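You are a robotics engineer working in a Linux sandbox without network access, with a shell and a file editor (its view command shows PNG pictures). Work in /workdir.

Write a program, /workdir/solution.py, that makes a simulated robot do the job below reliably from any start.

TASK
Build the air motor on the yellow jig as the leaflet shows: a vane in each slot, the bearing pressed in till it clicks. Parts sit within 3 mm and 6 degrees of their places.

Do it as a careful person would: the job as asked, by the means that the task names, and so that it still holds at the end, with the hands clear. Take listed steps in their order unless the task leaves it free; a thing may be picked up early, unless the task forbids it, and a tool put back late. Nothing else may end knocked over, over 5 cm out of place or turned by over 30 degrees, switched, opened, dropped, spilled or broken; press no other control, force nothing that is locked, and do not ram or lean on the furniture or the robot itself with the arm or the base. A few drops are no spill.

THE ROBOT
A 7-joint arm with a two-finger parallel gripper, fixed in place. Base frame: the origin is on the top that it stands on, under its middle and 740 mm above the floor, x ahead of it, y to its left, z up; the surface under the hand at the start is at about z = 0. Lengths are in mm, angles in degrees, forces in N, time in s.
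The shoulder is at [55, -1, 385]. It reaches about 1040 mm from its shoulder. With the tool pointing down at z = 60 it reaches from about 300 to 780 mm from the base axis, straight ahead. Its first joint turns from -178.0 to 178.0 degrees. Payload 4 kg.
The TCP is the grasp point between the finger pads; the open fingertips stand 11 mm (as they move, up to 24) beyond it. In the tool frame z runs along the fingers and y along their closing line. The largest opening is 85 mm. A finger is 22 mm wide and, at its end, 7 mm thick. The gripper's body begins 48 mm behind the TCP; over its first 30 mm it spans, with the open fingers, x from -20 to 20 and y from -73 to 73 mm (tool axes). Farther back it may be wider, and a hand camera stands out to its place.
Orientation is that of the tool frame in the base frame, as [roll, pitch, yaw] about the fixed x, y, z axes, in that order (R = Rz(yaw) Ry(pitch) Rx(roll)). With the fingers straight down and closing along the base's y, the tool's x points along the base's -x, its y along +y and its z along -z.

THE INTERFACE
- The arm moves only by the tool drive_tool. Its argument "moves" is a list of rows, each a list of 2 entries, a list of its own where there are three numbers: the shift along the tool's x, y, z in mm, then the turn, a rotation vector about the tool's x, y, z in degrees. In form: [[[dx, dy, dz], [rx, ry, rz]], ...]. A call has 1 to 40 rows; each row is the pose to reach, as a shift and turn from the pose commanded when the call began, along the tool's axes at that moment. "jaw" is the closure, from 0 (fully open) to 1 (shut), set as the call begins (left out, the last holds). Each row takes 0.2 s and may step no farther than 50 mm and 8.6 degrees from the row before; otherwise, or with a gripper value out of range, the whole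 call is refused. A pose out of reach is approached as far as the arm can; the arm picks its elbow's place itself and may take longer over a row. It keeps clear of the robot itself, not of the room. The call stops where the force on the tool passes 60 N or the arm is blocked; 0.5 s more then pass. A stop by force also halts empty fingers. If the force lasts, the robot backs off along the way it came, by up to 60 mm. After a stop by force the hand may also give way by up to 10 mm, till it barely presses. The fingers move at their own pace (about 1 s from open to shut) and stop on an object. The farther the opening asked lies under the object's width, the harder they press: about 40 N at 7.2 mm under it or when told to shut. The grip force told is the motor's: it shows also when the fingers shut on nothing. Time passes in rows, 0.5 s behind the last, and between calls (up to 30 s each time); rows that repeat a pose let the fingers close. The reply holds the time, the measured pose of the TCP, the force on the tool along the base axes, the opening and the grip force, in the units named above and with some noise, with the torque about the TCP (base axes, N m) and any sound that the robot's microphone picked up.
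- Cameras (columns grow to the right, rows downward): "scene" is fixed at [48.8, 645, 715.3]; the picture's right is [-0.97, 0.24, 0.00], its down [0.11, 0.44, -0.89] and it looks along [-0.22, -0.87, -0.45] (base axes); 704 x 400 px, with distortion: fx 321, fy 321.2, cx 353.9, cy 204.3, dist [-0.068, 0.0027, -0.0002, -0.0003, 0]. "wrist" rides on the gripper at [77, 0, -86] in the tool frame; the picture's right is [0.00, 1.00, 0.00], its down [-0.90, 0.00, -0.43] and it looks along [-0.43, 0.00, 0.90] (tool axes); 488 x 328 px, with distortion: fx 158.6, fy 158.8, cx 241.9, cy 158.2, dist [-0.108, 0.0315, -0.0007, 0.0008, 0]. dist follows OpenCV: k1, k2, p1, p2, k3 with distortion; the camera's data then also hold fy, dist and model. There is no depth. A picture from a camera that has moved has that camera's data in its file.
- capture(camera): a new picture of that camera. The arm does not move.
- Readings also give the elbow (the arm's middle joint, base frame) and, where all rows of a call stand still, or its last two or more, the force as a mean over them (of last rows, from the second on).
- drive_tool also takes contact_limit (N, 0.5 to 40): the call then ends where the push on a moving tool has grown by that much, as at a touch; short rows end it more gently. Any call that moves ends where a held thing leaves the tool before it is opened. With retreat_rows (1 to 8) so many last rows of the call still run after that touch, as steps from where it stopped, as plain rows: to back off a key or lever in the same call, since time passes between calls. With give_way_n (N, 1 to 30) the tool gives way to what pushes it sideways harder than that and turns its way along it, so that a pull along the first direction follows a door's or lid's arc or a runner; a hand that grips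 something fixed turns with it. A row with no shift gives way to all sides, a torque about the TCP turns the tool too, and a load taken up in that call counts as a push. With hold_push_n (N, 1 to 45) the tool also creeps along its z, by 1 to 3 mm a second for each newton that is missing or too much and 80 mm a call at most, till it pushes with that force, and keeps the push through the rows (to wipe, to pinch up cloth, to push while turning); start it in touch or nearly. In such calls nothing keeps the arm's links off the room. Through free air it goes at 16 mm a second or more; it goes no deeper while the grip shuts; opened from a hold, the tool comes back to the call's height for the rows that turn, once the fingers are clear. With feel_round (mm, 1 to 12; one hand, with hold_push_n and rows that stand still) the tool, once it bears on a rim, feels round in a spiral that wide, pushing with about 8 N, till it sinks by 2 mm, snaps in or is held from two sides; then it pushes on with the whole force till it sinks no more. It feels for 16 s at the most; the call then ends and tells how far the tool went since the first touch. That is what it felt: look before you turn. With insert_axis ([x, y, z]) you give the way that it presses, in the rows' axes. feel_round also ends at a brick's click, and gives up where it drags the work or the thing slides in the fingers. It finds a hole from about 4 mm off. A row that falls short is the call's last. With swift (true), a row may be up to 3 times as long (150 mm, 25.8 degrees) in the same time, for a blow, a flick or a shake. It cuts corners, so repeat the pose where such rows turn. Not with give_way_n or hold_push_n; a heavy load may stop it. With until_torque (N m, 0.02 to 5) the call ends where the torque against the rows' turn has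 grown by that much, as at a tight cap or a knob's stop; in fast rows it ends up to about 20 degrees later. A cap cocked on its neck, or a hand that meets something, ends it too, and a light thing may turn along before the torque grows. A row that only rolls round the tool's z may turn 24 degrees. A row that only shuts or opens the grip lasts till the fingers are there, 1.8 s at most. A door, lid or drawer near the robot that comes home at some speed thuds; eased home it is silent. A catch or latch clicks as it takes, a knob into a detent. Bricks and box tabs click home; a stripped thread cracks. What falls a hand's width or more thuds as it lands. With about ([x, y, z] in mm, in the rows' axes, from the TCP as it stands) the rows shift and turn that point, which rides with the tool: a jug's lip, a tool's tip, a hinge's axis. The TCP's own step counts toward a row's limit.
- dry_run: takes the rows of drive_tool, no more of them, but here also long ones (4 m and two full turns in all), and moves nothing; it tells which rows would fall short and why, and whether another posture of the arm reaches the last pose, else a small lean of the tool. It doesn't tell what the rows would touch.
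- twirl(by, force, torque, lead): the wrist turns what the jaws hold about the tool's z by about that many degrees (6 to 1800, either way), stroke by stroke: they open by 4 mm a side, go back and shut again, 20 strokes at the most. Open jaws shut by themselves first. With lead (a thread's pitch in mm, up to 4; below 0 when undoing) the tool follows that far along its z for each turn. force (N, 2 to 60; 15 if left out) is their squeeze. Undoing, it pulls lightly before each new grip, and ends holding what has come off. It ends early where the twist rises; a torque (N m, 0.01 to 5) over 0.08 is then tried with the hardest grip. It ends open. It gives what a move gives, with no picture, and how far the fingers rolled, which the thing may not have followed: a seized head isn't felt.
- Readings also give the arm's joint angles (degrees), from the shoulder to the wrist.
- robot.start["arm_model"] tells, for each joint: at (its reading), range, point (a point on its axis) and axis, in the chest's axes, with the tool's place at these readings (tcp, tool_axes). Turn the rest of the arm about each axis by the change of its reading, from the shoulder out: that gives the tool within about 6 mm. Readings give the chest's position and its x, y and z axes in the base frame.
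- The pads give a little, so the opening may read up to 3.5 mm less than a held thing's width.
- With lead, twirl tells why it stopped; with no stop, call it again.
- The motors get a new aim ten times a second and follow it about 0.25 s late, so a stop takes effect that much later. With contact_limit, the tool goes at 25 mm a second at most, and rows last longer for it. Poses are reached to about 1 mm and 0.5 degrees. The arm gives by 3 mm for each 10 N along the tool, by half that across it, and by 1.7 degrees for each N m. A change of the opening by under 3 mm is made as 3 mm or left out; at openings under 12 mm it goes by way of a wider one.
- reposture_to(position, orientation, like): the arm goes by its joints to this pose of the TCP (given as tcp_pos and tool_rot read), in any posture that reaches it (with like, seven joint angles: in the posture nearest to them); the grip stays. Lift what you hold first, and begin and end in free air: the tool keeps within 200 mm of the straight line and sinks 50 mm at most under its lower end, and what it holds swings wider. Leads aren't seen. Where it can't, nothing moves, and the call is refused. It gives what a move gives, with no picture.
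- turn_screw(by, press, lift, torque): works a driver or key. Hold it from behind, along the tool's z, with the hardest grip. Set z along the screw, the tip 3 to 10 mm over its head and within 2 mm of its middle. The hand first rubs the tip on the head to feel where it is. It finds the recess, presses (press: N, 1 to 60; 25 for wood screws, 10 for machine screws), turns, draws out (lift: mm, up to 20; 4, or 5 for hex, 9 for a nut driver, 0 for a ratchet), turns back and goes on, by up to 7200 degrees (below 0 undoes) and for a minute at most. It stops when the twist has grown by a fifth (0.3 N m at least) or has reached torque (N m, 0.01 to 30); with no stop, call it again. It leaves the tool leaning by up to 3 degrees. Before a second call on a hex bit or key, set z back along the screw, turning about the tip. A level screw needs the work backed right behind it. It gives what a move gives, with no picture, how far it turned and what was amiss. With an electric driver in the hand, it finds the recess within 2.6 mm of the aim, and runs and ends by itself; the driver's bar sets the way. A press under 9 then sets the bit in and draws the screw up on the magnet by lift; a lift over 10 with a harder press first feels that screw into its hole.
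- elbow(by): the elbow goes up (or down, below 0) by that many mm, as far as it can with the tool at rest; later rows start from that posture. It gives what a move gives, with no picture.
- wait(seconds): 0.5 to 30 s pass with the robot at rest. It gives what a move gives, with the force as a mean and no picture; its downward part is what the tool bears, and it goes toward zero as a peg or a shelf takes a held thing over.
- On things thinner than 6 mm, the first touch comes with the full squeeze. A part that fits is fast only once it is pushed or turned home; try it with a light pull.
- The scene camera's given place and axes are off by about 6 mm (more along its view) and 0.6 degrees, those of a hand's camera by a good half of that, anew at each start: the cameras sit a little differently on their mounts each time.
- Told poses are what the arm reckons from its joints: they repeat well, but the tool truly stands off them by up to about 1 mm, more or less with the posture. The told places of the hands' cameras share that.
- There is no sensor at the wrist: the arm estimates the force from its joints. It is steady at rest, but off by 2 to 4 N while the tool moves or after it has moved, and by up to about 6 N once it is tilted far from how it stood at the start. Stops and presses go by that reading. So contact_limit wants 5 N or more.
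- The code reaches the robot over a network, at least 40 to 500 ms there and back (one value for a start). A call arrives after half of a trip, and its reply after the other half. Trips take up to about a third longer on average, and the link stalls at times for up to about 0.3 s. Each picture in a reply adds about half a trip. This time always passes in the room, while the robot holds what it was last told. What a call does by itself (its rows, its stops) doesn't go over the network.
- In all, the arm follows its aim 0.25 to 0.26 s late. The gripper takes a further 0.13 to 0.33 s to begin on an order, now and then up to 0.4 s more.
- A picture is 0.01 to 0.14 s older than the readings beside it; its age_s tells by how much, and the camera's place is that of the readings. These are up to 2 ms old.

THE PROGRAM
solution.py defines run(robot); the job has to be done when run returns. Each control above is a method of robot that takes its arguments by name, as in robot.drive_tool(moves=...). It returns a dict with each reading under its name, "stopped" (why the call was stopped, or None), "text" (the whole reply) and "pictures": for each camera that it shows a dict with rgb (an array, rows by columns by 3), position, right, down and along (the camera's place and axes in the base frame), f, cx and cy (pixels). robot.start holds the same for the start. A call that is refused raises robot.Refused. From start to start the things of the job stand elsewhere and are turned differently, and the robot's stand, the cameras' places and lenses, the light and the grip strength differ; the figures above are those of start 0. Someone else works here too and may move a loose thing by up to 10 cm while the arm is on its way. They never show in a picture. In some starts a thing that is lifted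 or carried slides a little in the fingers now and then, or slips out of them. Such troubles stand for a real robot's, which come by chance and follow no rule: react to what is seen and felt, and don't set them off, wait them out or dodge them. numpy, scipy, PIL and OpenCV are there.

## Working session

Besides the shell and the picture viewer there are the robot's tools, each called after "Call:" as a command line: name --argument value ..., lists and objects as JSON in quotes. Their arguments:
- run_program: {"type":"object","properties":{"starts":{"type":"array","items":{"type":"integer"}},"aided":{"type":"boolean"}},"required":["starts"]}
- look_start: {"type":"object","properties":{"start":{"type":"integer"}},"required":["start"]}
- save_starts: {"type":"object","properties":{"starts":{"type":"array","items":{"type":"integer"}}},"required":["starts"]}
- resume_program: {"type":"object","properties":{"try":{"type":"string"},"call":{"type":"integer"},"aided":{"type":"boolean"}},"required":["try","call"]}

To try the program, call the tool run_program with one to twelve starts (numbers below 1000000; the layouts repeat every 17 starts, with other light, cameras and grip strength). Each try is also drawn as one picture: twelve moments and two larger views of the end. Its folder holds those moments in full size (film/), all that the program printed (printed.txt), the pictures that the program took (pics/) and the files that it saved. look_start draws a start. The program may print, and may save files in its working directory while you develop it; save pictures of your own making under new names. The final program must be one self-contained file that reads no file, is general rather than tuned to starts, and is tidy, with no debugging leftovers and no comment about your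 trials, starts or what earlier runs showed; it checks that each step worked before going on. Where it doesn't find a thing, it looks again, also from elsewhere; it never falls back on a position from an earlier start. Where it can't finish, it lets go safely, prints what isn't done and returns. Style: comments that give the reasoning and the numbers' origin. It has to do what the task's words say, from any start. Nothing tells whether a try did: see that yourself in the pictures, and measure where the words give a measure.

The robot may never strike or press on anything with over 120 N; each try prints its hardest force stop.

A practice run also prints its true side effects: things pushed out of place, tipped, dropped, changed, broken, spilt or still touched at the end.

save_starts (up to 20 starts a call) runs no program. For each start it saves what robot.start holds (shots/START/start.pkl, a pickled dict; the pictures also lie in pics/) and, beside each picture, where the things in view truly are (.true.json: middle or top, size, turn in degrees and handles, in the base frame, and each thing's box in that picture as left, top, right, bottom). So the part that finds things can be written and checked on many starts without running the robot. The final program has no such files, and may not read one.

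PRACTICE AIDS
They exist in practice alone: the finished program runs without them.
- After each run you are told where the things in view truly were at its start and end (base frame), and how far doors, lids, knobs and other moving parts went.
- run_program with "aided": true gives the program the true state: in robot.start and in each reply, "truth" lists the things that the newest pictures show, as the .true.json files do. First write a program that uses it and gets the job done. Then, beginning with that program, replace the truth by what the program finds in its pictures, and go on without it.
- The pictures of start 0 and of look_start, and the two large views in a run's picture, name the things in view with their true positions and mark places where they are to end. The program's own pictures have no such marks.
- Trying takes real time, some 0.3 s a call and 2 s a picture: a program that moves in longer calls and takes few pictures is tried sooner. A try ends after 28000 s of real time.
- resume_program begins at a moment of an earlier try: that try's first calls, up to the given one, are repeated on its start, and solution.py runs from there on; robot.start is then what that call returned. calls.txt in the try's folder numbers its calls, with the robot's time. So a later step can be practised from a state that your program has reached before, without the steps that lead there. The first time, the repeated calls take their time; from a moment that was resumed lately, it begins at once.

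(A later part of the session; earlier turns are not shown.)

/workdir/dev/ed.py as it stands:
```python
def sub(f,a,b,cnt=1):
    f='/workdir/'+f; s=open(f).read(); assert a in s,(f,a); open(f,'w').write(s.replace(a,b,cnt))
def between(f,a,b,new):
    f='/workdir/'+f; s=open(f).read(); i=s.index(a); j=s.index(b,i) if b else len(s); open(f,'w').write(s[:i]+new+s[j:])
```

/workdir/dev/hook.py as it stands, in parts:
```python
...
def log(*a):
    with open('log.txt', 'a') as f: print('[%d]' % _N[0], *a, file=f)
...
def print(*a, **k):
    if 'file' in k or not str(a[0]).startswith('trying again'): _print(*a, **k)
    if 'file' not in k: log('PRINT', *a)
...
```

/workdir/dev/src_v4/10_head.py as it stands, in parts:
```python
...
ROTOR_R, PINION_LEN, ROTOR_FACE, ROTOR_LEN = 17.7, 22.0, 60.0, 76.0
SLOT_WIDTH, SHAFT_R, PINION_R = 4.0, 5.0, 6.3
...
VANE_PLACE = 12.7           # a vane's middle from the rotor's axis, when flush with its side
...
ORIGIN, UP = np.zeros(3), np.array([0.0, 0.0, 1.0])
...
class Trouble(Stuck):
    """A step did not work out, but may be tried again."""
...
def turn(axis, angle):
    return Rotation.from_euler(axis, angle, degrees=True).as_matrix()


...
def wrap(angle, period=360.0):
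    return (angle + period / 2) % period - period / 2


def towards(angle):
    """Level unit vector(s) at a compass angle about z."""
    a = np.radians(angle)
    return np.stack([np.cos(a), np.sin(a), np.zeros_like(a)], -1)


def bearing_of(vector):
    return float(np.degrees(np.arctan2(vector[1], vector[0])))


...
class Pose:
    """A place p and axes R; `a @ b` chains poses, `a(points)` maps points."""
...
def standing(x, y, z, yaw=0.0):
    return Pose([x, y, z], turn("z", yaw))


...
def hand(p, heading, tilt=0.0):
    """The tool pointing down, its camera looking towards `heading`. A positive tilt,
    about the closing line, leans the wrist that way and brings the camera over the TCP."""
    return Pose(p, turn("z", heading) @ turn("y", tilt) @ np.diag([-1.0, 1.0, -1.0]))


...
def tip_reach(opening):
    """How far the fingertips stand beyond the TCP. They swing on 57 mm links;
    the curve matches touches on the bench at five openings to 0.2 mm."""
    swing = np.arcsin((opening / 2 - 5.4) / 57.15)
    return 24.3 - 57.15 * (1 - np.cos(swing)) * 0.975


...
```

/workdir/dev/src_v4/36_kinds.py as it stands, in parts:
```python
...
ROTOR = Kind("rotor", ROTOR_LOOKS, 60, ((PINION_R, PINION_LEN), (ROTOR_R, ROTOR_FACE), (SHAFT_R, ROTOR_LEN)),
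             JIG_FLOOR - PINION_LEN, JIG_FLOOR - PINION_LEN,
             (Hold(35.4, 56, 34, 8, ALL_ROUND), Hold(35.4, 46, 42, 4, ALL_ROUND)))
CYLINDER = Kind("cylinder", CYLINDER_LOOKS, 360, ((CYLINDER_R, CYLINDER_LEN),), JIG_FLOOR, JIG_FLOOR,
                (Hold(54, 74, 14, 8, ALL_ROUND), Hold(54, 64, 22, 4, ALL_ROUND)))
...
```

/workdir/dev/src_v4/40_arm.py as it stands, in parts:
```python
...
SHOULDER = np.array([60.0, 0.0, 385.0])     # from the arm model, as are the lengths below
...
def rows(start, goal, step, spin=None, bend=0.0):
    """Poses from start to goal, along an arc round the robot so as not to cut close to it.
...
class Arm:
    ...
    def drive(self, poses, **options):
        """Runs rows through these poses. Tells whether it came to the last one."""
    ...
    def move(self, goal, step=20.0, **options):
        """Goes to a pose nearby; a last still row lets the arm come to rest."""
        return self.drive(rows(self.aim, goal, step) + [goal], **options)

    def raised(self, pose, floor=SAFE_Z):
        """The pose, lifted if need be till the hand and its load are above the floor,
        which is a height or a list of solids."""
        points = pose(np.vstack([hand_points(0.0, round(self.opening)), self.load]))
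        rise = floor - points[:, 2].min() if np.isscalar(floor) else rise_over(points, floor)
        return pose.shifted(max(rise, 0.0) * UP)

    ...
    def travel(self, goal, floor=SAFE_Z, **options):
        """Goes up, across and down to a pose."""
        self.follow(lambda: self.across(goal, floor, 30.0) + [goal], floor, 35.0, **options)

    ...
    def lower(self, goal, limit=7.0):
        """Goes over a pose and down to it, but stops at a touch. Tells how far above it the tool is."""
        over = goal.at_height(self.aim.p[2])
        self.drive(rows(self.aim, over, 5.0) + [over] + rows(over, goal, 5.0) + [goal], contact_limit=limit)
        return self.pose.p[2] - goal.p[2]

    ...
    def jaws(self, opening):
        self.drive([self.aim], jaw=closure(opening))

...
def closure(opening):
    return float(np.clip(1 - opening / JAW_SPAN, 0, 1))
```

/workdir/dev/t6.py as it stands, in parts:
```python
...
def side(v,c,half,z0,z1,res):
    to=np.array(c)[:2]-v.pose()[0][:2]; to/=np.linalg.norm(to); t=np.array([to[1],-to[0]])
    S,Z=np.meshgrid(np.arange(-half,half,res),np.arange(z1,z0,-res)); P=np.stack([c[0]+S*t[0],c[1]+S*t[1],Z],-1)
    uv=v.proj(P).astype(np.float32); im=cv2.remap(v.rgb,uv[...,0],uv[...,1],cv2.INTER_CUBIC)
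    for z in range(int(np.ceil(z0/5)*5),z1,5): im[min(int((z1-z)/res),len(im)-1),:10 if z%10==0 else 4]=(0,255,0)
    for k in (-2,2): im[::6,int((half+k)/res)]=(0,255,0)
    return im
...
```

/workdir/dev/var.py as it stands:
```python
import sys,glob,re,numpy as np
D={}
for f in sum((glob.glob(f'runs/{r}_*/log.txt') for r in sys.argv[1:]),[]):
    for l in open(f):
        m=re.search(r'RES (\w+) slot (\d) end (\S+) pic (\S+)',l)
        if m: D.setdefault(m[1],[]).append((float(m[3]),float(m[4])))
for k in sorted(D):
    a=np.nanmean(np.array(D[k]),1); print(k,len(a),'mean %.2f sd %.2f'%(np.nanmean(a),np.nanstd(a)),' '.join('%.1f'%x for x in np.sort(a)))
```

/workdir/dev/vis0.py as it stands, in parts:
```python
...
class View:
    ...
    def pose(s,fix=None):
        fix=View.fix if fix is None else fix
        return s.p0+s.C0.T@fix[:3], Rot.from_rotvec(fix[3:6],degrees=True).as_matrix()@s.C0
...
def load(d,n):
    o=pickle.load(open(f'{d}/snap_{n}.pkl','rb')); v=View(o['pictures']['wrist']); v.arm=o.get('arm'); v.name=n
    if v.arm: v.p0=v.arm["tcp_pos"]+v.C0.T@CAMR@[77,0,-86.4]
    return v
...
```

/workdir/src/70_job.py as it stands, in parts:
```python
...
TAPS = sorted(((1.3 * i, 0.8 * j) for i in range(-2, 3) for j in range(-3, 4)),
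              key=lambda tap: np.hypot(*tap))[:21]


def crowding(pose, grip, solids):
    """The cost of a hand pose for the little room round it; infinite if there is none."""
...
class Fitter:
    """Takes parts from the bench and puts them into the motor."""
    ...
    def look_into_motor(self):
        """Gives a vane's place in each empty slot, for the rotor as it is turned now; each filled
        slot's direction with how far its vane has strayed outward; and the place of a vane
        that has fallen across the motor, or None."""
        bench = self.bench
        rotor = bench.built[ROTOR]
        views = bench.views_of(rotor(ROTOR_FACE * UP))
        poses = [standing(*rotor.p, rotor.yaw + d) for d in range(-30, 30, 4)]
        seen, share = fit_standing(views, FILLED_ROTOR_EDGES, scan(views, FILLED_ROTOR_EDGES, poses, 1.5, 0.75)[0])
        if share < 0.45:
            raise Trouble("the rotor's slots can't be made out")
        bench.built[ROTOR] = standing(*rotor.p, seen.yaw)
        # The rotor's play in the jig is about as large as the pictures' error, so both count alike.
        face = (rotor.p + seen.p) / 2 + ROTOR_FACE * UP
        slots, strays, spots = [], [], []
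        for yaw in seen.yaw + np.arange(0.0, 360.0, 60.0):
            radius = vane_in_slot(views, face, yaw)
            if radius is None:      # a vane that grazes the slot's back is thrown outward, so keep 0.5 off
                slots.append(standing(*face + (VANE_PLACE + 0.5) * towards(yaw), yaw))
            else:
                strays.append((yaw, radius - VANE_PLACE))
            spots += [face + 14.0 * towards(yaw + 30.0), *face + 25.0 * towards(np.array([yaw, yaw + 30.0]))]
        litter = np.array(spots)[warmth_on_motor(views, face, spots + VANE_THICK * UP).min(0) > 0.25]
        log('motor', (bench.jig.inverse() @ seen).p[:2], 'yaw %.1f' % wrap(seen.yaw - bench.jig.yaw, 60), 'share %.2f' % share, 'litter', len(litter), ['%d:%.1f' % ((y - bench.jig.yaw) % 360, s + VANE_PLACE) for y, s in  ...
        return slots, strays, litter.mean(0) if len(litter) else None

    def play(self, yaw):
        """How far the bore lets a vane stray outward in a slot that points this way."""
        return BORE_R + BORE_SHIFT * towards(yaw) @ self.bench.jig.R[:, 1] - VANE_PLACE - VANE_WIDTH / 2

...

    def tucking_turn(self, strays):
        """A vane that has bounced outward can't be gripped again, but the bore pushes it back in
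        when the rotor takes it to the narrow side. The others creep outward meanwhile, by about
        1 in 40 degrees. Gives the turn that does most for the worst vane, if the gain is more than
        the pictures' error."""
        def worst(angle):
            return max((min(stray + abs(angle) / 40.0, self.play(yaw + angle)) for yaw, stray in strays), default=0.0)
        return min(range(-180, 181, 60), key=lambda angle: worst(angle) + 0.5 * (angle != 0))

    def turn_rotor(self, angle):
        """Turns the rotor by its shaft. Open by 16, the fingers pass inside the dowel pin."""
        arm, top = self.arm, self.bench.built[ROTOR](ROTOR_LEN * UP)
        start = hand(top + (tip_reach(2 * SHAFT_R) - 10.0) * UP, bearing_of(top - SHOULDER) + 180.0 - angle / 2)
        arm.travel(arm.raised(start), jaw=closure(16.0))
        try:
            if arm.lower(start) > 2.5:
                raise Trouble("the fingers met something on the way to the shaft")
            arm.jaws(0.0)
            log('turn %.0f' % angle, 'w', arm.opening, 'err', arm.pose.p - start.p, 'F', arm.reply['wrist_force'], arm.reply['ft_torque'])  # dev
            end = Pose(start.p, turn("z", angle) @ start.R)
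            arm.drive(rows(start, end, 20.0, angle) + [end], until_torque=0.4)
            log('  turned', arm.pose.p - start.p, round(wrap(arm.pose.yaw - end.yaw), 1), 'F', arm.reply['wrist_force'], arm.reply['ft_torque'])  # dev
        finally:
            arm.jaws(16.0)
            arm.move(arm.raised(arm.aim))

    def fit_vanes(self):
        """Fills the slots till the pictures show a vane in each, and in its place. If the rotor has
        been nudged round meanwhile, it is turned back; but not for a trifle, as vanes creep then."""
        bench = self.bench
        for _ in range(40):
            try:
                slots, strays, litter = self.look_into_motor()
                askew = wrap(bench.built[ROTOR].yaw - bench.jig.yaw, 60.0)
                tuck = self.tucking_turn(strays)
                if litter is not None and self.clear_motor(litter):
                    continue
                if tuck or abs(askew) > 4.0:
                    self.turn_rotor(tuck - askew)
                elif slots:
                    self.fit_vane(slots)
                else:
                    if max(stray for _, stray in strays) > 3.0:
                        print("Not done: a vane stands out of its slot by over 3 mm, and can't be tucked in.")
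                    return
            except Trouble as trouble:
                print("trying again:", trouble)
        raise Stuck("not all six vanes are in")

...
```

Call:
run_program --starts '[66,68,70,71,72,73,74,75,76,77,78,79]' --aided true

```text
start 66: the program ran to its end; ended at 696 s after 261 calls; force stops 0; side effects: none; picture: runs/048_start66/film.png
truly, at the start (base frame, mm): slotted rotor middle [303.0, 390.0, 38.0], turned -64.0 degrees; motor cylinder middle [468.0, 94.0, 19.0], turned 133.0 degrees; end plate middle [637.0, 566.0, 8.0], turned -26.0 degrees; rotor bearing middle [270.0, 325.0, 4.0], turned -164.0 degrees; leaflet middle [123.0, 521.0, 133.0], turned 44.0 degrees; rotor block middle [177.0, 177.0, 15.0], turned 45.0 degrees
truly, at the end (base frame, mm): slotted rotor middle [360.0, 276.0, 58.0], turned 47.0 degrees; motor cylinder middle [361.0, 276.0, 61.0], turned 45.0 degrees; fibre vane middle [365.0, 262.0, 61.0], turned -68.0 degrees; fibre vane middle [350.0, 264.0, 61.0], turned 53.0 degrees; fibre vane middle [374.0, 273.0, 61.0], turned 172.0 degrees; fibre vane middle [370.0, 286.0, 61.0], turned 47.0 degrees; fibre vane middle [347.0, 279.0, 61.0], turned 168.0 degrees; end plate middle [637.0, 566.0, 8.0], turned -26.0 degrees; rotor bearing middle [270.0, 325.0, 4.0], turned -164.0 degrees; vane rack middle [553.0, 227.0, 10.0], turned 25.0 degrees; rotor block middle [177.0, 177.0, 15.0], turned 45.0 degrees; leaflet middle [123.0, 521.0, 133.0], turned 44.0 degrees

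start 68: the program ran to its end; ended at 618 s after 270 calls; force stops 0; side effects: none; picture: runs/048_start68/film.png
truly, at the start (base frame, mm): slotted rotor middle [591.0, -326.0, 38.0], turned -67.0 degrees; motor cylinder middle [387.0, -353.0, 19.0], turned 144.0 degrees; fibre vane middle [553.0, -405.0, 25.0], turned 41.0 degrees; fibre vane middle [576.0, -432.0, 25.0], turned 41.0 degrees; fibre vane middle [600.0, -459.0, 25.0], turned 41.0 degrees; fibre vane middle [624.0, -486.0, 25.0], turned 41.0 degrees; fibre vane middle [648.0, -513.0, 25.0], turned 41.0 degrees; fibre vane middle [672.0, -540.0, 25.0], turned 41.0 degrees; end plate middle [529.0, -187.0, 8.0], turned -117.0 degrees; rotor bearing middle [443.0, -565.0, 4.0], turned -164.0 degrees; rotor block middle [354.0, -71.0, 15.0], turned -45.0 degrees; leaflet middle [705.0, -115.0, 133.0], turned -41.0 degrees
truly, at the end (base frame, mm): slotted rotor middle [453.0, -254.0, 58.0], turned 138.0 degrees; motor cylinder middle [453.0, -255.0, 61.0], turned -46.0 degrees; fibre vane middle [441.0, -244.0, 61.0], turned 144.0 degrees; fibre vane middle [440.0, -258.0, 61.0], turned 23.0 degrees; fibre vane middle [450.0, -268.0, 61.0], turned -98.0 degrees; fibre vane middle [465.0, -265.0, 61.0], turned 144.0 degrees; fibre vane middle [598.0, -457.0, 25.0], turned 41.0 degrees; end plate middle [529.0, -187.0, 8.0], turned -117.0 degrees; rotor bearing middle [443.0, -565.0, 4.0], turned -164.0 degrees; rotor block middle [354.0, -71.0, 15.0], turned -45.0 degrees; leaflet middle [705.0, -115.0, 133.0], turned -41.0 degrees; vane rack middle [610.0, -470.0, 10.0], turned -49.0 degrees

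start 70: the program ran to its end; ended at 533 s after 203 calls; force stops 0; side effects: none; picture: runs/048_start70/film.png
truly, at the start (base frame, mm): slotted rotor middle [335.0, -153.0, 46.0], turned 58.0 degrees; motor cylinder middle [251.0, -203.0, 19.0], turned 54.0 degrees; end plate middle [366.0, -316.0, 8.0], turned 174.0 degrees; rotor bearing middle [533.0, -64.0, 4.0], turned -141.0 degrees; vane rack middle [584.0, -295.0, 10.0], turned -44.0 degrees; leaflet middle [538.0, 120.0, 133.0], turned -43.0 degrees
truly, at the end (base frame, mm): slotted rotor middle [382.0, -184.0, 58.0], turned -104.0 degrees; motor cylinder middle [382.0, -184.0, 61.0], turned -45.0 degrees; fibre vane middle [371.0, -174.0, 61.0], turned 141.0 degrees; fibre vane middle [369.0, -188.0, 61.0], turned 20.0 degrees; fibre vane middle [393.0, -195.0, 61.0], turned 142.0 degrees; fibre vane middle [394.0, -180.0, 61.0], turned 16.0 degrees; fibre vane middle [385.0, -172.0, 61.0], turned -104.0 degrees; end plate middle [366.0, -316.0, 8.0], turned 174.0 degrees; rotor bearing middle [533.0, -64.0, 4.0], turned -141.0 degrees; rotor block middle [283.0, 0.0, 15.0], turned -45.0 degrees; vane rack middle [584.0, -295.0, 10.0], turned -44.0 degrees; leaflet middle [538.0, 120.0, 133.0], turned -43.0 degrees

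start 71: the program ran to its end; ended at 653 s after 266 calls; force stops 0; side effects: none; picture: runs/048_start71/film.png
truly, at the start (base frame, mm): slotted rotor middle [104.0, -249.0, 38.0], turned 101.0 degrees; motor cylinder middle [16.0, -390.0, 19.0], turned 179.0 degrees; fibre vane middle [216.0, -632.0, 25.0], turned -9.0 degrees; fibre vane middle [210.0, -667.0, 25.0], turned -9.0 degrees; fibre vane middle [204.0, -703.0, 25.0], turned -9.0 degrees; fibre vane middle [199.0, -738.0, 25.0], turned -9.0 degrees; fibre vane middle [193.0, -774.0, 25.0], turned -9.0 degrees; fibre vane middle [187.0, -809.0, 25.0], turned -9.0 degrees; end plate middle [288.0, -408.0, 8.0], turned -165.0 degrees; rotor bearing middle [102.0, -344.0, 4.0], turned 78.0 degrees; rotor block middle [200.0, -250.0, 15.0], turned -90.0 degrees; vane rack middle [202.0, -720.0, 10.0], turned -99.0 degrees; leaflet middle [484.0, -461.0, 133.0], turned -91.0 degrees
truly, at the end (base frame, mm): slotted rotor middle [140.0, -450.0, 58.0], turned -88.0 degrees; motor cylinder middle [140.0, -450.0, 61.0], turned -90.0 degrees; fibre vane middle [139.0, -435.0, 61.0], turned 98.0 degrees; fibre vane middle [128.0, -444.0, 61.0], turned -23.0 degrees; fibre vane middle [128.0, -457.0, 61.0], turned 36.0 degrees; fibre vane middle [140.0, -466.0, 61.0], turned 98.0 degrees; fibre vane middle [204.0, -702.0, 25.0], turned -9.0 degrees; end plate middle [288.0, -408.0, 8.0], turned -165.0 degrees; rotor bearing middle [102.0, -344.0, 4.0], turned 78.0 degrees; rotor block middle [200.0, -250.0, 15.0], turned -90.0 degrees; vane rack middle [202.0, -720.0, 10.0], turned -99.0 degrees; leaflet middle [484.0, -461.0, 133.0], turned -91.0 degrees

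start 72: the program ran to its end; ended at 571 s after 211 calls; force stops 0; side effects: none; picture: runs/048_start72/film.png
truly, at the start (base frame, mm): slotted rotor middle [403.0, -97.0, 38.0], turned 35.0 degrees; motor cylinder middle [353.0, -239.0, 19.0], turned -158.0 degrees; fibre vane middle [497.0, -273.0, 25.0], turned 22.0 degrees; fibre vane middle [510.0, -307.0, 25.0], turned 22.0 degrees; fibre vane middle [524.0, -340.0, 25.0], turned 22.0 degrees; fibre vane middle [537.0, -374.0, 25.0], turned 22.0 degrees; fibre vane middle [550.0, -407.0, 25.0], turned 22.0 degrees; end plate middle [476.0, 65.0, 8.0], turned -46.0 degrees; rotor bearing middle [502.0, -458.0, 4.0], turned -45.0 degrees; vane rack middle [530.0, -357.0, 10.0], turned -68.0 degrees
truly, at the end (base frame, mm): slotted rotor middle [488.0, -149.0, 58.0], turned -164.0 degrees; motor cylinder middle [488.0, -148.0, 61.0], turned -44.0 degrees; fibre vane middle [478.0, -139.0, 61.0], turned 141.0 degrees; fibre vane middle [475.0, -152.0, 61.0], turned 21.0 degrees; fibre vane middle [485.0, -162.0, 61.0], turned -99.0 degrees; fibre vane middle [499.0, -159.0, 61.0], turned 138.0 degrees; fibre vane middle [503.0, -144.0, 61.0], turned 15.0 degrees; end plate middle [476.0, 65.0, 8.0], turned -46.0 degrees; rotor bearing middle [502.0, -458.0, 4.0], turned -45.0 degrees; rotor block middle [389.0, 36.0, 15.0], turned -45.0 degrees; vane rack middle [530.0, -357.0, 10.0], turned -68.0 degrees; leaflet middle [703.0, 102.0, 133.0], turned -44.0 degrees

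start 73: the program ran to its end; ended at 668 s after 262 calls; force stops 0; side effects: none; picture: runs/048_start73/film.png
truly, at the start (base frame, mm): slotted rotor middle [326.0, -293.0, 38.0], turned 115.0 degrees; motor cylinder middle [469.0, -137.0, 19.0], turned 68.0 degrees; fibre vane middle [523.0, -403.0, 25.0], turned 70.0 degrees; end plate middle [360.0, -382.0, 8.0], turned 68.0 degrees; rotor bearing middle [638.0, -315.0, 4.0], turned 116.0 degrees; rotor block middle [354.0, -71.0, 15.0], turned -45.0 degrees; vane rack middle [607.0, -434.0, 10.0], turned -20.0 degrees; leaflet middle [730.0, -142.0, 133.0], turned -49.0 degrees
truly, at the end (base frame, mm): slotted rotor middle [452.0, -255.0, 58.0], turned -41.0 degrees; motor cylinder middle [453.0, -254.0, 61.0], turned -45.0 degrees; fibre vane middle [440.0, -259.0, 61.0], turned -156.0 degrees; fibre vane middle [441.0, -245.0, 61.0], turned -35.0 degrees; fibre vane middle [450.0, -268.0, 61.0], turned 83.0 degrees; fibre vane middle [465.0, -265.0, 61.0], turned -34.0 degrees; fibre vane middle [624.0, -441.0, 25.0], turned 70.0 degrees; end plate middle [360.0, -382.0, 8.0], turned 68.0 degrees; rotor bearing middle [638.0, -315.0, 4.0], turned 116.0 degrees; rotor block middle [354.0, -71.0, 15.0], turned -45.0 degrees; vane rack middle [607.0, -434.0, 10.0], turned -20.0 degrees; leaflet middle [730.0, -142.0, 133.0], turned -49.0 degrees

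start 74: the program ran to its end; ended at 642 s after 297 calls; force stops 0; side effects: none; picture: runs/048_start74/film.png
truly, at the start (base frame, mm): slotted rotor middle [538.0, -81.0, 38.0], turned -15.0 degrees; motor cylinder middle [522.0, 15.0, 19.0], turned -157.0 degrees; fibre vane middle [449.0, -213.0, 25.0], turned 59.0 degrees; fibre vane middle [480.0, -232.0, 25.0], turned 59.0 degrees; fibre vane middle [511.0, -250.0, 25.0], turned 59.0 degrees; fibre vane middle [541.0, -269.0, 25.0], turned 59.0 degrees; fibre vane middle [572.0, -288.0, 25.0], turned 59.0 degrees; fibre vane middle [603.0, -307.0, 25.0], turned 59.0 degrees; end plate middle [344.0, -130.0, 8.0], turned 80.0 degrees; rotor bearing middle [560.0, -157.0, 4.0], turned -95.0 degrees; leaflet middle [578.0, 202.0, 133.0], turned -39.0 degrees; rotor block middle [318.0, 106.0, 15.0], turned -45.0 degrees
truly, at the end (base frame, mm): slotted rotor middle [417.0, -77.0, 58.0], turned 139.0 degrees; motor cylinder middle [418.0, -78.0, 61.0], turned -45.0 degrees; fibre vane middle [435.0, -71.0, 61.0], turned 30.0 degrees; fibre vane middle [404.0, -82.0, 61.0], turned -156.0 degrees; fibre vane middle [406.0, -68.0, 61.0], turned 145.0 degrees; fibre vane middle [414.0, -91.0, 61.0], turned -96.0 degrees; fibre vane middle [430.0, -88.0, 61.0], turned -34.0 degrees; fibre vane middle [292.0, -31.0, 2.0], turned 73.0 degrees; end plate middle [344.0, -130.0, 8.0], turned 80.0 degrees; rotor bearing middle [560.0, -157.0, 4.0], turned -95.0 degrees; rotor block middle [318.0, 106.0, 15.0], turned -45.0 degrees; vane rack middle [525.0, -260.0, 10.0], turned -31.0 degrees; leaflet middle [578.0, 202.0, 133.0], turned -39.0 degrees

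start 75: the program ran to its end; ended at 763 s after 302 calls; force stops 0; side effects: none; picture: runs/048_start75/film.png
truly, at the start (base frame, mm): slotted rotor middle [524.0, -175.0, 38.0], turned 174.0 degrees; motor cylinder middle [238.0, -251.0, 19.0], turned 65.0 degrees; fibre vane middle [550.0, -400.0, 25.0], turned 70.0 degrees; fibre vane middle [584.0, -413.0, 25.0], turned 70.0 degrees; fibre vane middle [618.0, -425.0, 25.0], turned 70.0 degrees; fibre vane middle [652.0, -437.0, 25.0], turned 70.0 degrees; fibre vane middle [685.0, -449.0, 25.0], turned 70.0 degrees; fibre vane middle [719.0, -462.0, 25.0], turned 70.0 degrees; end plate middle [362.0, -421.0, 8.0], turned 121.0 degrees; rotor bearing middle [572.0, -283.0, 4.0], turned -173.0 degrees; leaflet middle [736.0, -155.0, 133.0], turned -43.0 degrees; rotor block middle [354.0, -71.0, 15.0], turned -45.0 degrees
truly, at the end (base frame, mm): slotted rotor middle [453.0, -254.0, 58.0], turned 17.0 degrees; motor cylinder middle [453.0, -255.0, 61.0], turned -47.0 degrees; fibre vane middle [440.0, -258.0, 61.0], turned -159.0 degrees; fibre vane middle [442.0, -244.0, 61.0], turned -38.0 degrees; fibre vane middle [450.0, -267.0, 61.0], turned 78.0 degrees; fibre vane middle [462.0, -263.0, 61.0], turned -41.0 degrees; fibre vane middle [617.0, -424.0, 25.0], turned 70.0 degrees; end plate middle [362.0, -421.0, 8.0], turned 121.0 degrees; rotor bearing middle [572.0, -283.0, 4.0], turned -173.0 degrees; rotor block middle [354.0, -71.0, 15.0], turned -45.0 degrees; vane rack middle [634.0, -431.0, 10.0], turned -20.0 degrees; leaflet middle [736.0, -155.0, 133.0], turned -43.0 degrees

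start 76: the program ran to its end; ended at 680 s after 283 calls; force stops 0; side effects: none; picture: runs/048_start76/film.png
truly, at the start (base frame, mm): slotted rotor middle [260.0, -130.0, 38.0], turned 61.0 degrees; motor cylinder middle [144.0, -153.0, 19.0], turned 80.0 degrees; fibre vane middle [449.0, -288.0, 25.0], turned 45.0 degrees; fibre vane middle [475.0, -313.0, 25.0], turned 45.0 degrees; fibre vane middle [500.0, -339.0, 25.0], turned 45.0 degrees; fibre vane middle [526.0, -364.0, 25.0], turned 45.0 degrees; fibre vane middle [551.0, -390.0, 25.0], turned 45.0 degrees; fibre vane middle [577.0, -415.0, 25.0], turned 45.0 degrees; end plate middle [437.0, -84.0, 8.0], turned -155.0 degrees; rotor bearing middle [302.0, -264.0, 4.0], turned 64.0 degrees; leaflet middle [526.0, 88.0, 133.0], turned -40.0 degrees; rotor block middle [283.0, 0.0, 15.0], turned -45.0 degrees
truly, at the end (base frame, mm): slotted rotor middle [382.0, -184.0, 58.0], turned -103.0 degrees; motor cylinder middle [381.0, -184.0, 61.0], turned -45.0 degrees; fibre vane middle [368.0, -188.0, 61.0], turned 22.0 degrees; fibre vane middle [370.0, -173.0, 61.0], turned 143.0 degrees; fibre vane middle [379.0, -197.0, 61.0], turned -98.0 degrees; fibre vane middle [393.0, -194.0, 61.0], turned 136.0 degrees; fibre vane middle [396.0, -180.0, 61.0], turned 17.0 degrees; end plate middle [437.0, -84.0, 8.0], turned -155.0 degrees; rotor bearing middle [302.0, -264.0, 4.0], turned 64.0 degrees; rotor block middle [283.0, 0.0, 15.0], turned -45.0 degrees; vane rack middle [513.0, -355.0, 10.0], turned -45.0 degrees; leaflet middle [526.0, 88.0, 133.0], turned -40.0 degrees

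start 77: the program ran to its end; ended at 1009 s after 373 calls; force stops 0; side effects: none; picture: runs/048_start77/film.png
truly, at the start (base frame, mm): slotted rotor middle [591.0, -278.0, 18.0], turned -124.0 degrees; motor cylinder middle [362.0, -192.0, 19.0], turned 38.0 degrees; fibre vane middle [507.0, -423.0, 25.0], turned 78.0 degrees; fibre vane middle [543.0, -430.0, 25.0], turned 78.0 degrees; fibre vane middle [578.0, -438.0, 25.0], turned 78.0 degrees; fibre vane middle [613.0, -445.0, 25.0], turned 78.0 degrees; fibre vane middle [648.0, -453.0, 25.0], turned 78.0 degrees; fibre vane middle [684.0, -460.0, 25.0], turned 78.0 degrees; end plate middle [504.0, -118.0, 8.0], turned 16.0 degrees; rotor bearing middle [695.0, -311.0, 4.0], turned 74.0 degrees; leaflet middle [742.0, -25.0, 133.0], turned -40.0 degrees; rotor block middle [389.0, -35.0, 15.0], turned -45.0 degrees; vane rack middle [596.0, -441.0, 10.0], turned -12.0 degrees
truly, at the end (base frame, mm): slotted rotor middle [488.0, -219.0, 58.0], turned 16.0 degrees; motor cylinder middle [488.0, -219.0, 61.0], turned -46.0 degrees; fibre vane middle [477.0, -209.0, 61.0], turned -39.0 degrees; fibre vane middle [475.0, -223.0, 61.0], turned -160.0 degrees; fibre vane middle [484.0, -233.0, 61.0], turned 81.0 degrees; fibre vane middle [499.0, -231.0, 61.0], turned -50.0 degrees; fibre vane middle [500.0, -215.0, 61.0], turned -164.0 degrees; fibre vane middle [613.0, -445.0, 25.0], turned 78.0 degrees; end plate middle [504.0, -118.0, 8.0], turned 16.0 degrees; rotor bearing middle [695.0, -311.0, 4.0], turned 74.0 degrees; rotor block middle [389.0, -35.0, 15.0], turned -45.0 degrees; vane rack middle [595.0, -442.0, 10.0], turned -12.0 degrees; leaflet middle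 [742.0, -25.0, 133.0], turned -40.0 degrees

start 78: the program ran to its end; ended at 443 s after 204 calls; force stops 0; side effects: none; picture: runs/048_start78/film.png
truly, at the start (base frame, mm): slotted rotor middle [335.0, -148.0, 38.0], turned 55.0 degrees; motor cylinder middle [436.0, -39.0, 19.0], turned -163.0 degrees; fibre vane middle [350.0, -279.0, 25.0], turned 73.0 degrees; fibre vane middle [522.0, -331.0, 25.0], turned 73.0 degrees; end plate middle [563.0, -155.0, 8.0], turned 38.0 degrees; rotor bearing middle [668.0, -355.0, 4.0], turned -27.0 degrees; leaflet middle [705.0, 39.0, 133.0], turned -43.0 degrees; rotor block middle [318.0, 35.0, 15.0], turned -45.0 degrees; vane rack middle [436.0, -305.0, 10.0], turned -17.0 degrees
truly, at the end (base frame, mm): slotted rotor middle [417.0, -148.0, 58.0], turned -99.0 degrees; motor cylinder middle [417.0, -148.0, 61.0], turned -44.0 degrees; fibre vane middle [405.0, -139.0, 61.0], turned -33.0 degrees; fibre vane middle [404.0, -153.0, 61.0], turned -154.0 degrees; fibre vane middle [415.0, -162.0, 61.0], turned 86.0 degrees; fibre vane middle [430.0, -158.0, 61.0], turned -33.0 degrees; fibre vane middle [430.0, -143.0, 61.0], turned -157.0 degrees; end plate middle [563.0, -155.0, 8.0], turned 38.0 degrees; rotor bearing middle [668.0, -355.0, 4.0], turned -27.0 degrees; vane rack middle [436.0, -305.0, 10.0], turned -17.0 degrees; rotor block middle [318.0, 35.0, 15.0], turned -45.0 degrees; leaflet middle [705.0, 39.0, 133.0], turned -43.0 degrees

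start 79: the program ran to its end; ended at 474 s after 205 calls; force stops 0; side effects: none; picture: runs/048_start79/film.png
truly, at the start (base frame, mm): slotted rotor middle [451.0, 175.0, 38.0], turned 68.0 degrees; motor cylinder middle [291.0, -107.0, 19.0], turned -58.0 degrees; fibre vane middle [590.0, -10.0, 25.0], turned 90.0 degrees; fibre vane middle [626.0, -10.0, 25.0], turned 90.0 degrees; fibre vane middle [662.0, -10.0, 25.0], turned 90.0 degrees; fibre vane middle [698.0, -10.0, 25.0], turned 90.0 degrees; fibre vane middle [734.0, -10.0, 25.0], turned 90.0 degrees; fibre vane middle [770.0, -10.0, 25.0], turned 90.0 degrees; end plate middle [792.0, 176.0, 8.0], turned -160.0 degrees; rotor bearing middle [668.0, -120.0, 4.0], turned 109.0 degrees
truly, at the end (base frame, mm): slotted rotor middle [450.0, 40.0, 58.0], turned -117.0 degrees; motor cylinder middle [450.0, 40.0, 61.0], turned 0.0 degrees; fibre vane middle [435.0, 39.0, 61.0], turned 9.0 degrees; fibre vane middle [444.0, 27.0, 61.0], turned -112.0 degrees; fibre vane middle [457.0, 30.0, 61.0], turned 124.0 degrees; fibre vane middle [463.0, 41.0, 61.0], turned 5.0 degrees; end plate middle [792.0, 176.0, 8.0], turned -160.0 degrees; rotor bearing middle [668.0, -120.0, 4.0], turned 109.0 degrees; rotor block middle [250.0, 100.0, 15.0], turned 0.0 degrees; vane rack middle [680.0, -10.0, 10.0], turned 0.0 degrees; leaflet middle [501.0, 369.0, 133.0], turned 4.0 degrees
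```

```bash
cd /workdir && grep -h 'TR' runs/048_*/log.txt | cut -c1-90; python3 dev/var.py 048
```

```text
[30] TR stopped in row 5: the held thing left the tool; the commanded pose is now the meas
[30] TR stopped in row 5: the held thing left the tool; the commanded pose is now the meas
[37] TR stopped in row 6: the held thing left the tool; the commanded pose is now the meas
[71] TR stopped in row 5: the held thing left the tool; the commanded pose is now the meas
[90] TR stopped in row 20: the held thing left the tool; the commanded pose is now the mea
[42] TR stopped in row 7: the held thing left the tool; the commanded pose is now the meas
[64] TR stopped in row 10: the held thing left the tool; the commanded pose is now the mea
A 18 mean 13.31 sd 0.96 12.2 12.4 12.6 12.7 12.7 12.8 12.8 13.1 13.2 13.2 13.2 13.4 13.4 13.5 13.5 13.9 14.2 16.6
B 16 mean 13.56 sd 1.12 12.0 12.3 12.5 12.6 12.7 12.8 13.3 13.4 13.5 13.5 13.6 13.8 14.3 15.4 15.6 15.6
C 15 mean 13.41 sd 0.66 12.5 12.6 12.8 12.9 13.0 13.2 13.3 13.3 13.4 13.5 13.5 13.6 13.8 14.4 15.1
D 15 mean 13.31 sd 0.82 12.1 12.5 12.6 12.8 12.8 12.8 13.1 13.2 13.3 13.4 13.6 13.9 14.0 14.2 15.5
```

```bash
cd /workdir && cat > dev/yaws.py <<'EOF'
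import sys,glob,re,pickle,numpy as np
w=lambda a:(a+30)%60-30
for d in sorted(sum((glob.glob(f'runs/{r}_*') for r in sys.argv[1:]),[])):
    L=open(d+'/log.txt').read(); S=sorted(glob.glob(d+'/snap_*look_into_motor*'))
    if not S: continue
    jy=45*round(float(re.search(r'jig \[.*?\] (\S+)',L)[1])/45)
    T={}
    for f in S[-2:]:
        for t in pickle.load(open(f,'rb')).get('truth') or []: T[t['name'],tuple(t['centre'])]=t
    R=[t for (n,c),t in T.items() if n=='slotted rotor'][0]; C=[t for (n,c),t in T.items() if n=='motor cylinder'][0]
    jy=45*round(C['yaw']/45)
    V=[t for (n,c),t in T.items() if n=='fibre vane' and np.hypot(*(np.array(c)-R['centre'])[:2])<25]
    V.sort(key=lambda t:(np.degrees(np.arctan2(*(np.array(t['centre'])-R['centre'])[1::-1]))-jy+30)%360)
    print(d[5:],'rotor %+d'%w(R['yaw']-jy),'vanes',' '.join('%+d'%w(t['yaw']-jy)+('' if t['tilt']<2 else '(t%d)'%t['tilt']) for t in V),' '.join('T'+x for x in re.findall(r'\] turn (\S+)',L)))
EOF
python3 dev/yaws.py 040 041 043 045
```

```text
040_start17 rotor +0 vanes +2 +1 +1 +1 +0 -1 T[ T[-0. T[ T[0.
040_start20 rotor +1 vanes +3 -1 -2 +0 +0 -2 T[-0.1 T[-0. T[ T[-0.
040_start21 rotor -2 vanes -2 -1 -2 -1 -2 -2 T[ T[-0. T[ T[-0. T[
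040_start22 rotor +0 vanes +1 +0 +0 +1 +0 -2 T[-0. T[ T[ T[-0.
040_start23 rotor +1 vanes +0 +1 +1 +1 +0 +0 T[-0. T[-0. T[ T[ T[-0.
040_start24 rotor -1 vanes +0 +0 -2 -1 -1 T[0. T[-0. T[-0.3
040_start25 rotor -1 vanes -1 -1 +0 -1 -2 -1 T[-0.1 T[ T[0. T[
040_start26 rotor +0 vanes +1 +0 -1 +1 +2 +1 T[-0. T[-0. T[
041_start24 rotor +1 vanes +1 +1 +1 +1 +3 +0 T[0. T[-0. T[-0. T[0. T[0.
041_start27 rotor +0 vanes -1 -1 +3 +0 -2 +0 T[ T[ T[ T[
041_start28 rotor +0 vanes +2 +1 +2 +1 +1 +0 T[0. T[0.1 T-4 T[-0.2 T[
041_start29 rotor +1 vanes -1 +1 +3 +3 +0 +1 T[-0. T[-0. T[0. T[
041_start30 rotor +0 vanes +0 +0 +0 +0 +0 -2 T[-0.1 T[-0. T[-0. T[
041_start31 rotor -2 vanes -2 -1 -2 -4 -2(t180) T[ T[ T[ T[-0. T[-0.6 T[-0.
041_start32 rotor +2 vanes +2 +1 +2 +2 +3 +0 T[0. T[ T[-0.1 T[0.
041_start33 rotor -1 vanes +1 +0 -2 -4 -3(t180) +2 T[-0. T[0. T[ T[-0.
041_start34 rotor +1 vanes +0 +0 +0 +0 +1 +1 T[0. T[0. T[ T[-0.
041_start35 rotor +0 vanes -2 +1 -2 +0 +3 +1 T[0. T[ T[-0.3 T[0. T5 T[-0. T[-0.
043_start43 rotor -1 vanes +0(t180) +0 +1 -1 -1 +1 T[-0. T[-0. T[-0.
043_start44 rotor +1 vanes +2 +0 +2 +2 +5 +5 T[ T[0. T-182 T-9 T[-0. T[-0.
043_start45 rotor +3 vanes +4 +3 +5 +3 +0 +3 T[ T[-1.7 T[-0.1 T[ T[0.1 T[-0.4 T[0.
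043_start46 rotor -1 vanes -1 -1 +0 -1 +4 +4 T[-0. T[-0. T[ T-180 T-4 T[ T[-0.
043_start47 rotor +0 vanes +0 -1 +1 +0 -3 +0 T[ T[ T[ T[
043_start48 rotor +1 vanes +3 +0 +0 +1 -2 +2 T[ T[-0. T[-0.1 T[
043_start49 rotor +3 vanes +5 +3 +0 +2 +4 +7 T[-0. T[ T-60 T[ T[
043_start50 rotor +2 vanes +1 +1 +1 +3 +1 +3 T[ T[ T[-0. T[-0.
043_start51 rotor -1 vanes +0 +0 +0 +0 +0 +2 T[-0. T[ T[ T[-0. T4 T[-0. T[0.
043_start52 rotor -1 vanes -2 +0 -1 -1 -4 -1 T[0. T[0. T[0. T[
045_start54 rotor +0 vanes -2 +1 +1 +1 -2 +4 T[-0.1 T[-0. T-180 T-7 T[ T[-0.
045_start55 rotor -1 vanes -1 +2 +0 -1 -1 +4 T[ T[ T-60 T[-0. T[-0.
045_start56 rotor -1 vanes -1 -1 +0 -2 -1 -1 T[-0. T[-0. T[-0. T[-0.
045_start57 rotor +0 vanes +3 +2 -2 +0 +4 +4 T[ T[-0. T[-0. T5 T-180 T-9 T[-0. T[
045_start58 rotor -1 vanes -1 +1 -1 -1 -4 +2 T[-0. T[ T[ T[-0.
045_start59 rotor -3 vanes -4 -5 -3 -3 -2 -4(t180) T[-0.4 T[1.3 T[ T[-0.
045_start60 rotor +0 vanes -2 +0 +0 +2 +1 -1 T[ T-5 T[ T[ T[-0.
045_start61 rotor +1 vanes -1 +1 +1 +2 -2 +1 T[ T[-0.5 T[0. T[ T[-0.
045_start62 rotor +0 vanes +0 +1 +0 +1 +5 +5 T[ T[-0.4 T-179 T-6 T[ T[
045_start63 rotor -2 vanes -3 -3 -3 -2 -5 -1 T[-0. T[-0. T120 T[-0. T[
045_start64 rotor +1 vanes +0 +0 +0 +4 -2 +3 T[-0.1 T[0. T[ T[-0.
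```

```bash
cd /workdir && python3 - <<'EOF'
exec(open('dev/ed.py').read())
f='src/70_job.py'
sub(f, """            if radius is None:      # a vane that grazes the slot's back is thrown outward, so keep 0.5 off
                slots.append(standing(*face + (VANE_PLACE + 0.5) * towards(yaw), yaw))
""", """            if radius is None:
                slots.append(standing(*face + VANE_PLACE * towards(yaw), yaw))
""")
between(f, '    def tucking_turn(self, strays):', '    def fit_vanes(self):', '''    def tucking_turn(self, strays):
        """A vane that has bounced outward can't be gripped again, but the bore pushes it back in
        when the rotor takes it to the narrow side. Gives the turn that does most for the worst
        vane. One that seems under 2 out is surely within 3, as pictures tell this to about 0.5."""
        def worst(angle):
            return max(min(stray + CREEP[abs(angle)], self.play(yaw + angle)) for yaw, stray in strays)
        if not strays or worst(0) < 2.0:
            return 0
        return min(range(-180, 181, 60), key=lambda angle: worst(angle) + 0.2 * (angle != 0))

    def turn_rotor(self, angle):
        """Turns the rotor by its shaft. Open by 16, the fingers pass inside the dowel pin.
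        The shaft lags by about 3 in 100. Vanes that rub on the bore end askew in their slots,
        so the turn goes 3 degrees too far and comes back, which sets them straight."""
        arm, top = self.arm, self.bench.built[ROTOR](ROTOR_LEN * UP)
        start = hand(top + (tip_reach(2 * SHAFT_R) - 10.0) * UP, bearing_of(top - SHOULDER) + 180.0 - angle / 2)
        arm.travel(arm.raised(start), jaw=closure(16.0))
        try:
            if arm.lower(start) > 2.5:
                raise Trouble("the fingers met something on the way to the shaft")
            arm.jaws(0.0)
            log('turn %.0f' % angle, 'w', arm.opening, 'err', arm.pose.p - start.p, 'F', arm.reply['wrist_force'], arm.reply['ft_torque'])  # dev
            extra = np.copysign(3.0, angle)
            for spin in (1.03 * angle + extra, -extra):
                end = Pose(start.p, turn("z", spin) @ arm.aim.R)
                arm.drive(rows(arm.aim, end, 20.0, spin) + [end], until_torque=0.4)
                log('  turned', arm.pose.p - start.p, round(wrap(arm.pose.yaw - end.yaw), 1), 'F', arm.reply['wrist_force'], arm.reply['ft_torque'])  # dev
        finally:
            arm.jaws(16.0)
            arm.move(arm.raised(arm.aim))

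''')
sub(f, '''"""Fills the slots till the pictures show a vane in each, and in its place. If the rotor has
        been nudged round meanwhile, it is turned back; but not for a trifle, as vanes creep then."""''',
 '''"""Fills the slots till the pictures show a vane in each, and in its place. The rotor is
        kept within 2 degrees of its place, since the vanes' own play adds up to 4 to that."""''')
sub(f, 'abs(askew) > 4.0', 'abs(askew) > 2.0')
sub(f, "key=lambda tap: np.hypot(*tap))[:21]\n", "key=lambda tap: np.hypot(*tap))[:21]\n# How far a free vane creeps outward while the rotor turns by so many degrees, at any speed; from pictures.\nCREEP = {0: 0.0, 60: 1.1, 120: 3.3, 180: 5.0}\n")
sub('dev/yaws.py', r"r'\] turn (\S+)'", r"r'\d\] turn (\S+)'")
EOF
dev/mk.sh
cat > dev/e22.py <<'EOF'
# forces a half turn after the second vane and a 60 turn after the sixth; no plate or bearing
_tuck = Fitter.tucking_turn
def _t2(self, strays):
    did = self.__dict__.setdefault('did', set()); s = 1 if self.arm.mount[0] > 0 else -1
    if len(strays) == 2 and 2 not in did: did.add(2); return 180 * s
    if len(strays) == 6 and 6 not in did: did.add(6); return -60 * s
    return _tuck(self, strays)
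Fitter.tucking_turn = _t2
_fp = Fitter.fit_part
Fitter.fit_part = lambda self, kind: _fp(self, kind) if kind in (ROTOR, CYLINDER) else None
Fitter.press_bearing = lambda self: None
EOF
dev/mk.sh dev/e22.py
```

```text
built
built
```

Call:
run_program --starts '[65,67,72,73,78,79]' --aided true

```text
start 65: the program ran to its end; ended at 1066 s after 454 calls; force stops 0; side effects: none; picture: runs/049_start65/film.png
truly, at the start (base frame, mm): slotted rotor middle [571.0, -203.0, 38.0], turned -47.0 degrees; motor cylinder middle [478.0, -27.0, 19.0], turned 165.0 degrees; fibre vane middle [378.0, -304.0, 25.0], turned 19.0 degrees; fibre vane middle [390.0, -338.0, 25.0], turned 19.0 degrees; fibre vane middle [401.0, -372.0, 25.0], turned 19.0 degrees; fibre vane middle [413.0, -406.0, 25.0], turned 19.0 degrees; fibre vane middle [425.0, -440.0, 25.0], turned 19.0 degrees; fibre vane middle [437.0, -474.0, 25.0], turned 19.0 degrees; end plate middle [725.0, -509.0, 8.0], turned 166.0 degrees; rotor bearing middle [679.0, -372.0, 4.0], turned 90.0 degrees; leaflet middle [649.0, 75.0, 133.0], turned -39.0 degrees; rotor block middle [354.0, 0.0, 15.0], turned -45.0 degrees
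truly, at the end (base frame, mm): slotted rotor middle [453.0, -183.0, 58.0], turned -165.0 degrees; motor cylinder middle [453.0, -183.0, 61.0], turned -45.0 degrees; fibre vane middle [449.0, -197.0, 61.0], turned 73.0 degrees; fibre vane middle [439.0, -187.0, 61.0], turned -167.0 degrees; fibre vane middle [465.0, -180.0, 61.0], turned 14.0 degrees; fibre vane middle [508.0, -215.0, 27.0], turned -35.0 degrees; end plate middle [716.0, -542.0, 8.0], turned 166.0 degrees; rotor bearing middle [674.0, -427.0, 4.0], turned -37.0 degrees; rotor block middle [354.0, 0.0, 15.0], turned -45.0 degrees; vane rack middle [407.0, -389.0, 10.0], turned -71.0 degrees
Stopped: can't find the vane. Not done: vanes, end plate, bearing, pressing the bearing in.

start 67: the program ran to its end; ended at 687 s after 309 calls; force stops 0; side effects: none; picture: runs/049_start67/film.png
truly, at the start (base frame, mm): slotted rotor middle [408.0, -248.0, 38.0], turned -111.0 degrees; motor cylinder middle [371.0, -131.0, 19.0], turned -104.0 degrees; fibre vane middle [583.0, -305.0, 25.0], turned 49.0 degrees; fibre vane middle [610.0, -328.0, 25.0], turned 49.0 degrees; fibre vane middle [637.0, -352.0, 25.0], turned 49.0 degrees; fibre vane middle [664.0, -375.0, 25.0], turned 49.0 degrees; fibre vane middle [691.0, -399.0, 25.0], turned 49.0 degrees; fibre vane middle [719.0, -423.0, 25.0], turned 49.0 degrees; end plate middle [646.0, -67.0, 8.0], turned 38.0 degrees; rotor bearing middle [542.0, -476.0, 4.0], turned -69.0 degrees; rotor block middle [424.0, 0.0, 15.0], turned -45.0 degrees
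truly, at the end (base frame, mm): slotted rotor middle [524.0, -184.0, 58.0], turned 15.0 degrees; motor cylinder middle [524.0, -183.0, 61.0], turned -45.0 degrees; fibre vane middle [539.0, -180.0, 61.0], turned -162.0 degrees; end plate middle [646.0, -67.0, 8.0], turned 38.0 degrees; rotor bearing middle [542.0, -476.0, 4.0], turned -69.0 degrees; rotor block middle [424.0, 0.0, 15.0], turned -45.0 degrees; vane rack middle [650.0, -363.0, 10.0], turned -41.0 degrees; leaflet middle [819.0, -4.0, 133.0], turned -44.0 degrees
Not done: a vane stands out of its slot by over 3 mm, and can't be tucked in.
The motor is built.

start 72: the program ran to its end; ended at 608 s after 229 calls; force stops 0; side effects: none; picture: runs/049_start72/film.png
truly, at the start (base frame, mm): slotted rotor middle [403.0, -97.0, 38.0], turned 35.0 degrees; motor cylinder middle [353.0, -239.0, 19.0], turned -158.0 degrees; fibre vane middle [497.0, -273.0, 25.0], turned 22.0 degrees; fibre vane middle [510.0, -307.0, 25.0], turned 22.0 degrees; fibre vane middle [524.0, -340.0, 25.0], turned 22.0 degrees; fibre vane middle [537.0, -374.0, 25.0], turned 22.0 degrees; fibre vane middle [550.0, -407.0, 25.0], turned 22.0 degrees; end plate middle [476.0, 65.0, 8.0], turned -46.0 degrees; rotor bearing middle [502.0, -458.0, 4.0], turned -45.0 degrees; vane rack middle [530.0, -357.0, 10.0], turned -68.0 degrees
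truly, at the end (base frame, mm): slotted rotor middle [488.0, -149.0, 58.0], turned 135.0 degrees; motor cylinder middle [488.0, -148.0, 61.0], turned -45.0 degrees; end plate middle [476.0, 65.0, 8.0], turned -46.0 degrees; rotor bearing middle [502.0, -458.0, 4.0], turned -45.0 degrees; rotor block middle [389.0, 36.0, 15.0], turned -45.0 degrees; vane rack middle [530.0, -357.0, 10.0], turned -68.0 degrees; leaflet middle [703.0, 102.0, 133.0], turned -44.0 degrees
Not done: a vane stands out of its slot by over 3 mm, and can't be tucked in.
The motor is built.

start 73: the program ran to its end; ended at 769 s after 300 calls; force stops 0; side effects: none; picture: runs/049_start73/film.png
truly, at the start (base frame, mm): slotted rotor middle [326.0, -293.0, 38.0], turned 115.0 degrees; motor cylinder middle [469.0, -137.0, 19.0], turned 68.0 degrees; fibre vane middle [523.0, -403.0, 25.0], turned 70.0 degrees; end plate middle [360.0, -382.0, 8.0], turned 68.0 degrees; rotor bearing middle [638.0, -315.0, 4.0], turned 116.0 degrees; rotor block middle [354.0, -71.0, 15.0], turned -45.0 degrees; vane rack middle [607.0, -434.0, 10.0], turned -20.0 degrees; leaflet middle [730.0, -142.0, 133.0], turned -49.0 degrees
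truly, at the end (base frame, mm): slotted rotor middle [453.0, -254.0, 58.0], turned -46.0 degrees; motor cylinder middle [453.0, -255.0, 61.0], turned -45.0 degrees; end plate middle [360.0, -382.0, 8.0], turned 68.0 degrees; rotor bearing middle [638.0, -315.0, 4.0], turned 116.0 degrees; rotor block middle [354.0, -71.0, 15.0], turned -45.0 degrees; vane rack middle [606.0, -434.0, 10.0], turned -20.0 degrees; leaflet middle [730.0, -142.0, 133.0], turned -49.0 degrees
The motor is built.

start 78: the program ran to its end; ended at 459 s after 211 calls; force stops 0; side effects: none; picture: runs/049_start78/film.png
truly, at the start (base frame, mm): slotted rotor middle [335.0, -148.0, 38.0], turned 55.0 degrees; motor cylinder middle [436.0, -39.0, 19.0], turned -163.0 degrees; fibre vane middle [350.0, -279.0, 25.0], turned 73.0 degrees; fibre vane middle [522.0, -331.0, 25.0], turned 73.0 degrees; end plate middle [563.0, -155.0, 8.0], turned 38.0 degrees; rotor bearing middle [668.0, -355.0, 4.0], turned -27.0 degrees; leaflet middle [705.0, 39.0, 133.0], turned -43.0 degrees; rotor block middle [318.0, 35.0, 15.0], turned -45.0 degrees; vane rack middle [436.0, -305.0, 10.0], turned -17.0 degrees
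truly, at the end (base frame, mm): slotted rotor middle [418.0, -148.0, 58.0], turned 16.0 degrees; motor cylinder middle [418.0, -148.0, 61.0], turned -46.0 degrees; fibre vane middle [420.0, -136.0, 61.0], turned -104.0 degrees; end plate middle [563.0, -155.0, 8.0], turned 38.0 degrees; rotor bearing middle [668.0, -355.0, 4.0], turned -27.0 degrees; vane rack middle [436.0, -305.0, 10.0], turned -17.0 degrees; rotor block middle [318.0, 35.0, 15.0], turned -45.0 degrees; leaflet middle [705.0, 39.0, 133.0], turned -43.0 degrees
The motor is built.

start 79: the program ran to its end; ended at 514 s after 219 calls; force stops 0; side effects: none; picture: runs/049_start79/film.png
truly, at the start (base frame, mm): slotted rotor middle [451.0, 175.0, 38.0], turned 68.0 degrees; motor cylinder middle [291.0, -107.0, 19.0], turned -58.0 degrees; fibre vane middle [590.0, -10.0, 25.0], turned 90.0 degrees; fibre vane middle [626.0, -10.0, 25.0], turned 90.0 degrees; fibre vane middle [662.0, -10.0, 25.0], turned 90.0 degrees; fibre vane middle [698.0, -10.0, 25.0], turned 90.0 degrees; fibre vane middle [734.0, -10.0, 25.0], turned 90.0 degrees; fibre vane middle [770.0, -10.0, 25.0], turned 90.0 degrees; end plate middle [792.0, 176.0, 8.0], turned -160.0 degrees; rotor bearing middle [668.0, -120.0, 4.0], turned 109.0 degrees
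truly, at the end (base frame, mm): slotted rotor middle [450.0, 40.0, 58.0], turned -121.0 degrees; motor cylinder middle [450.0, 40.0, 61.0], turned -2.0 degrees; end plate middle [792.0, 176.0, 8.0], turned -160.0 degrees; rotor bearing middle [668.0, -120.0, 4.0], turned 109.0 degrees; rotor block middle [250.0, 100.0, 15.0], turned 0.0 degrees; vane rack middle [680.0, -10.0, 10.0], turned 0.0 degrees; leaflet middle [501.0, 369.0, 133.0], turned 4.0 degrees
The motor is built.
```

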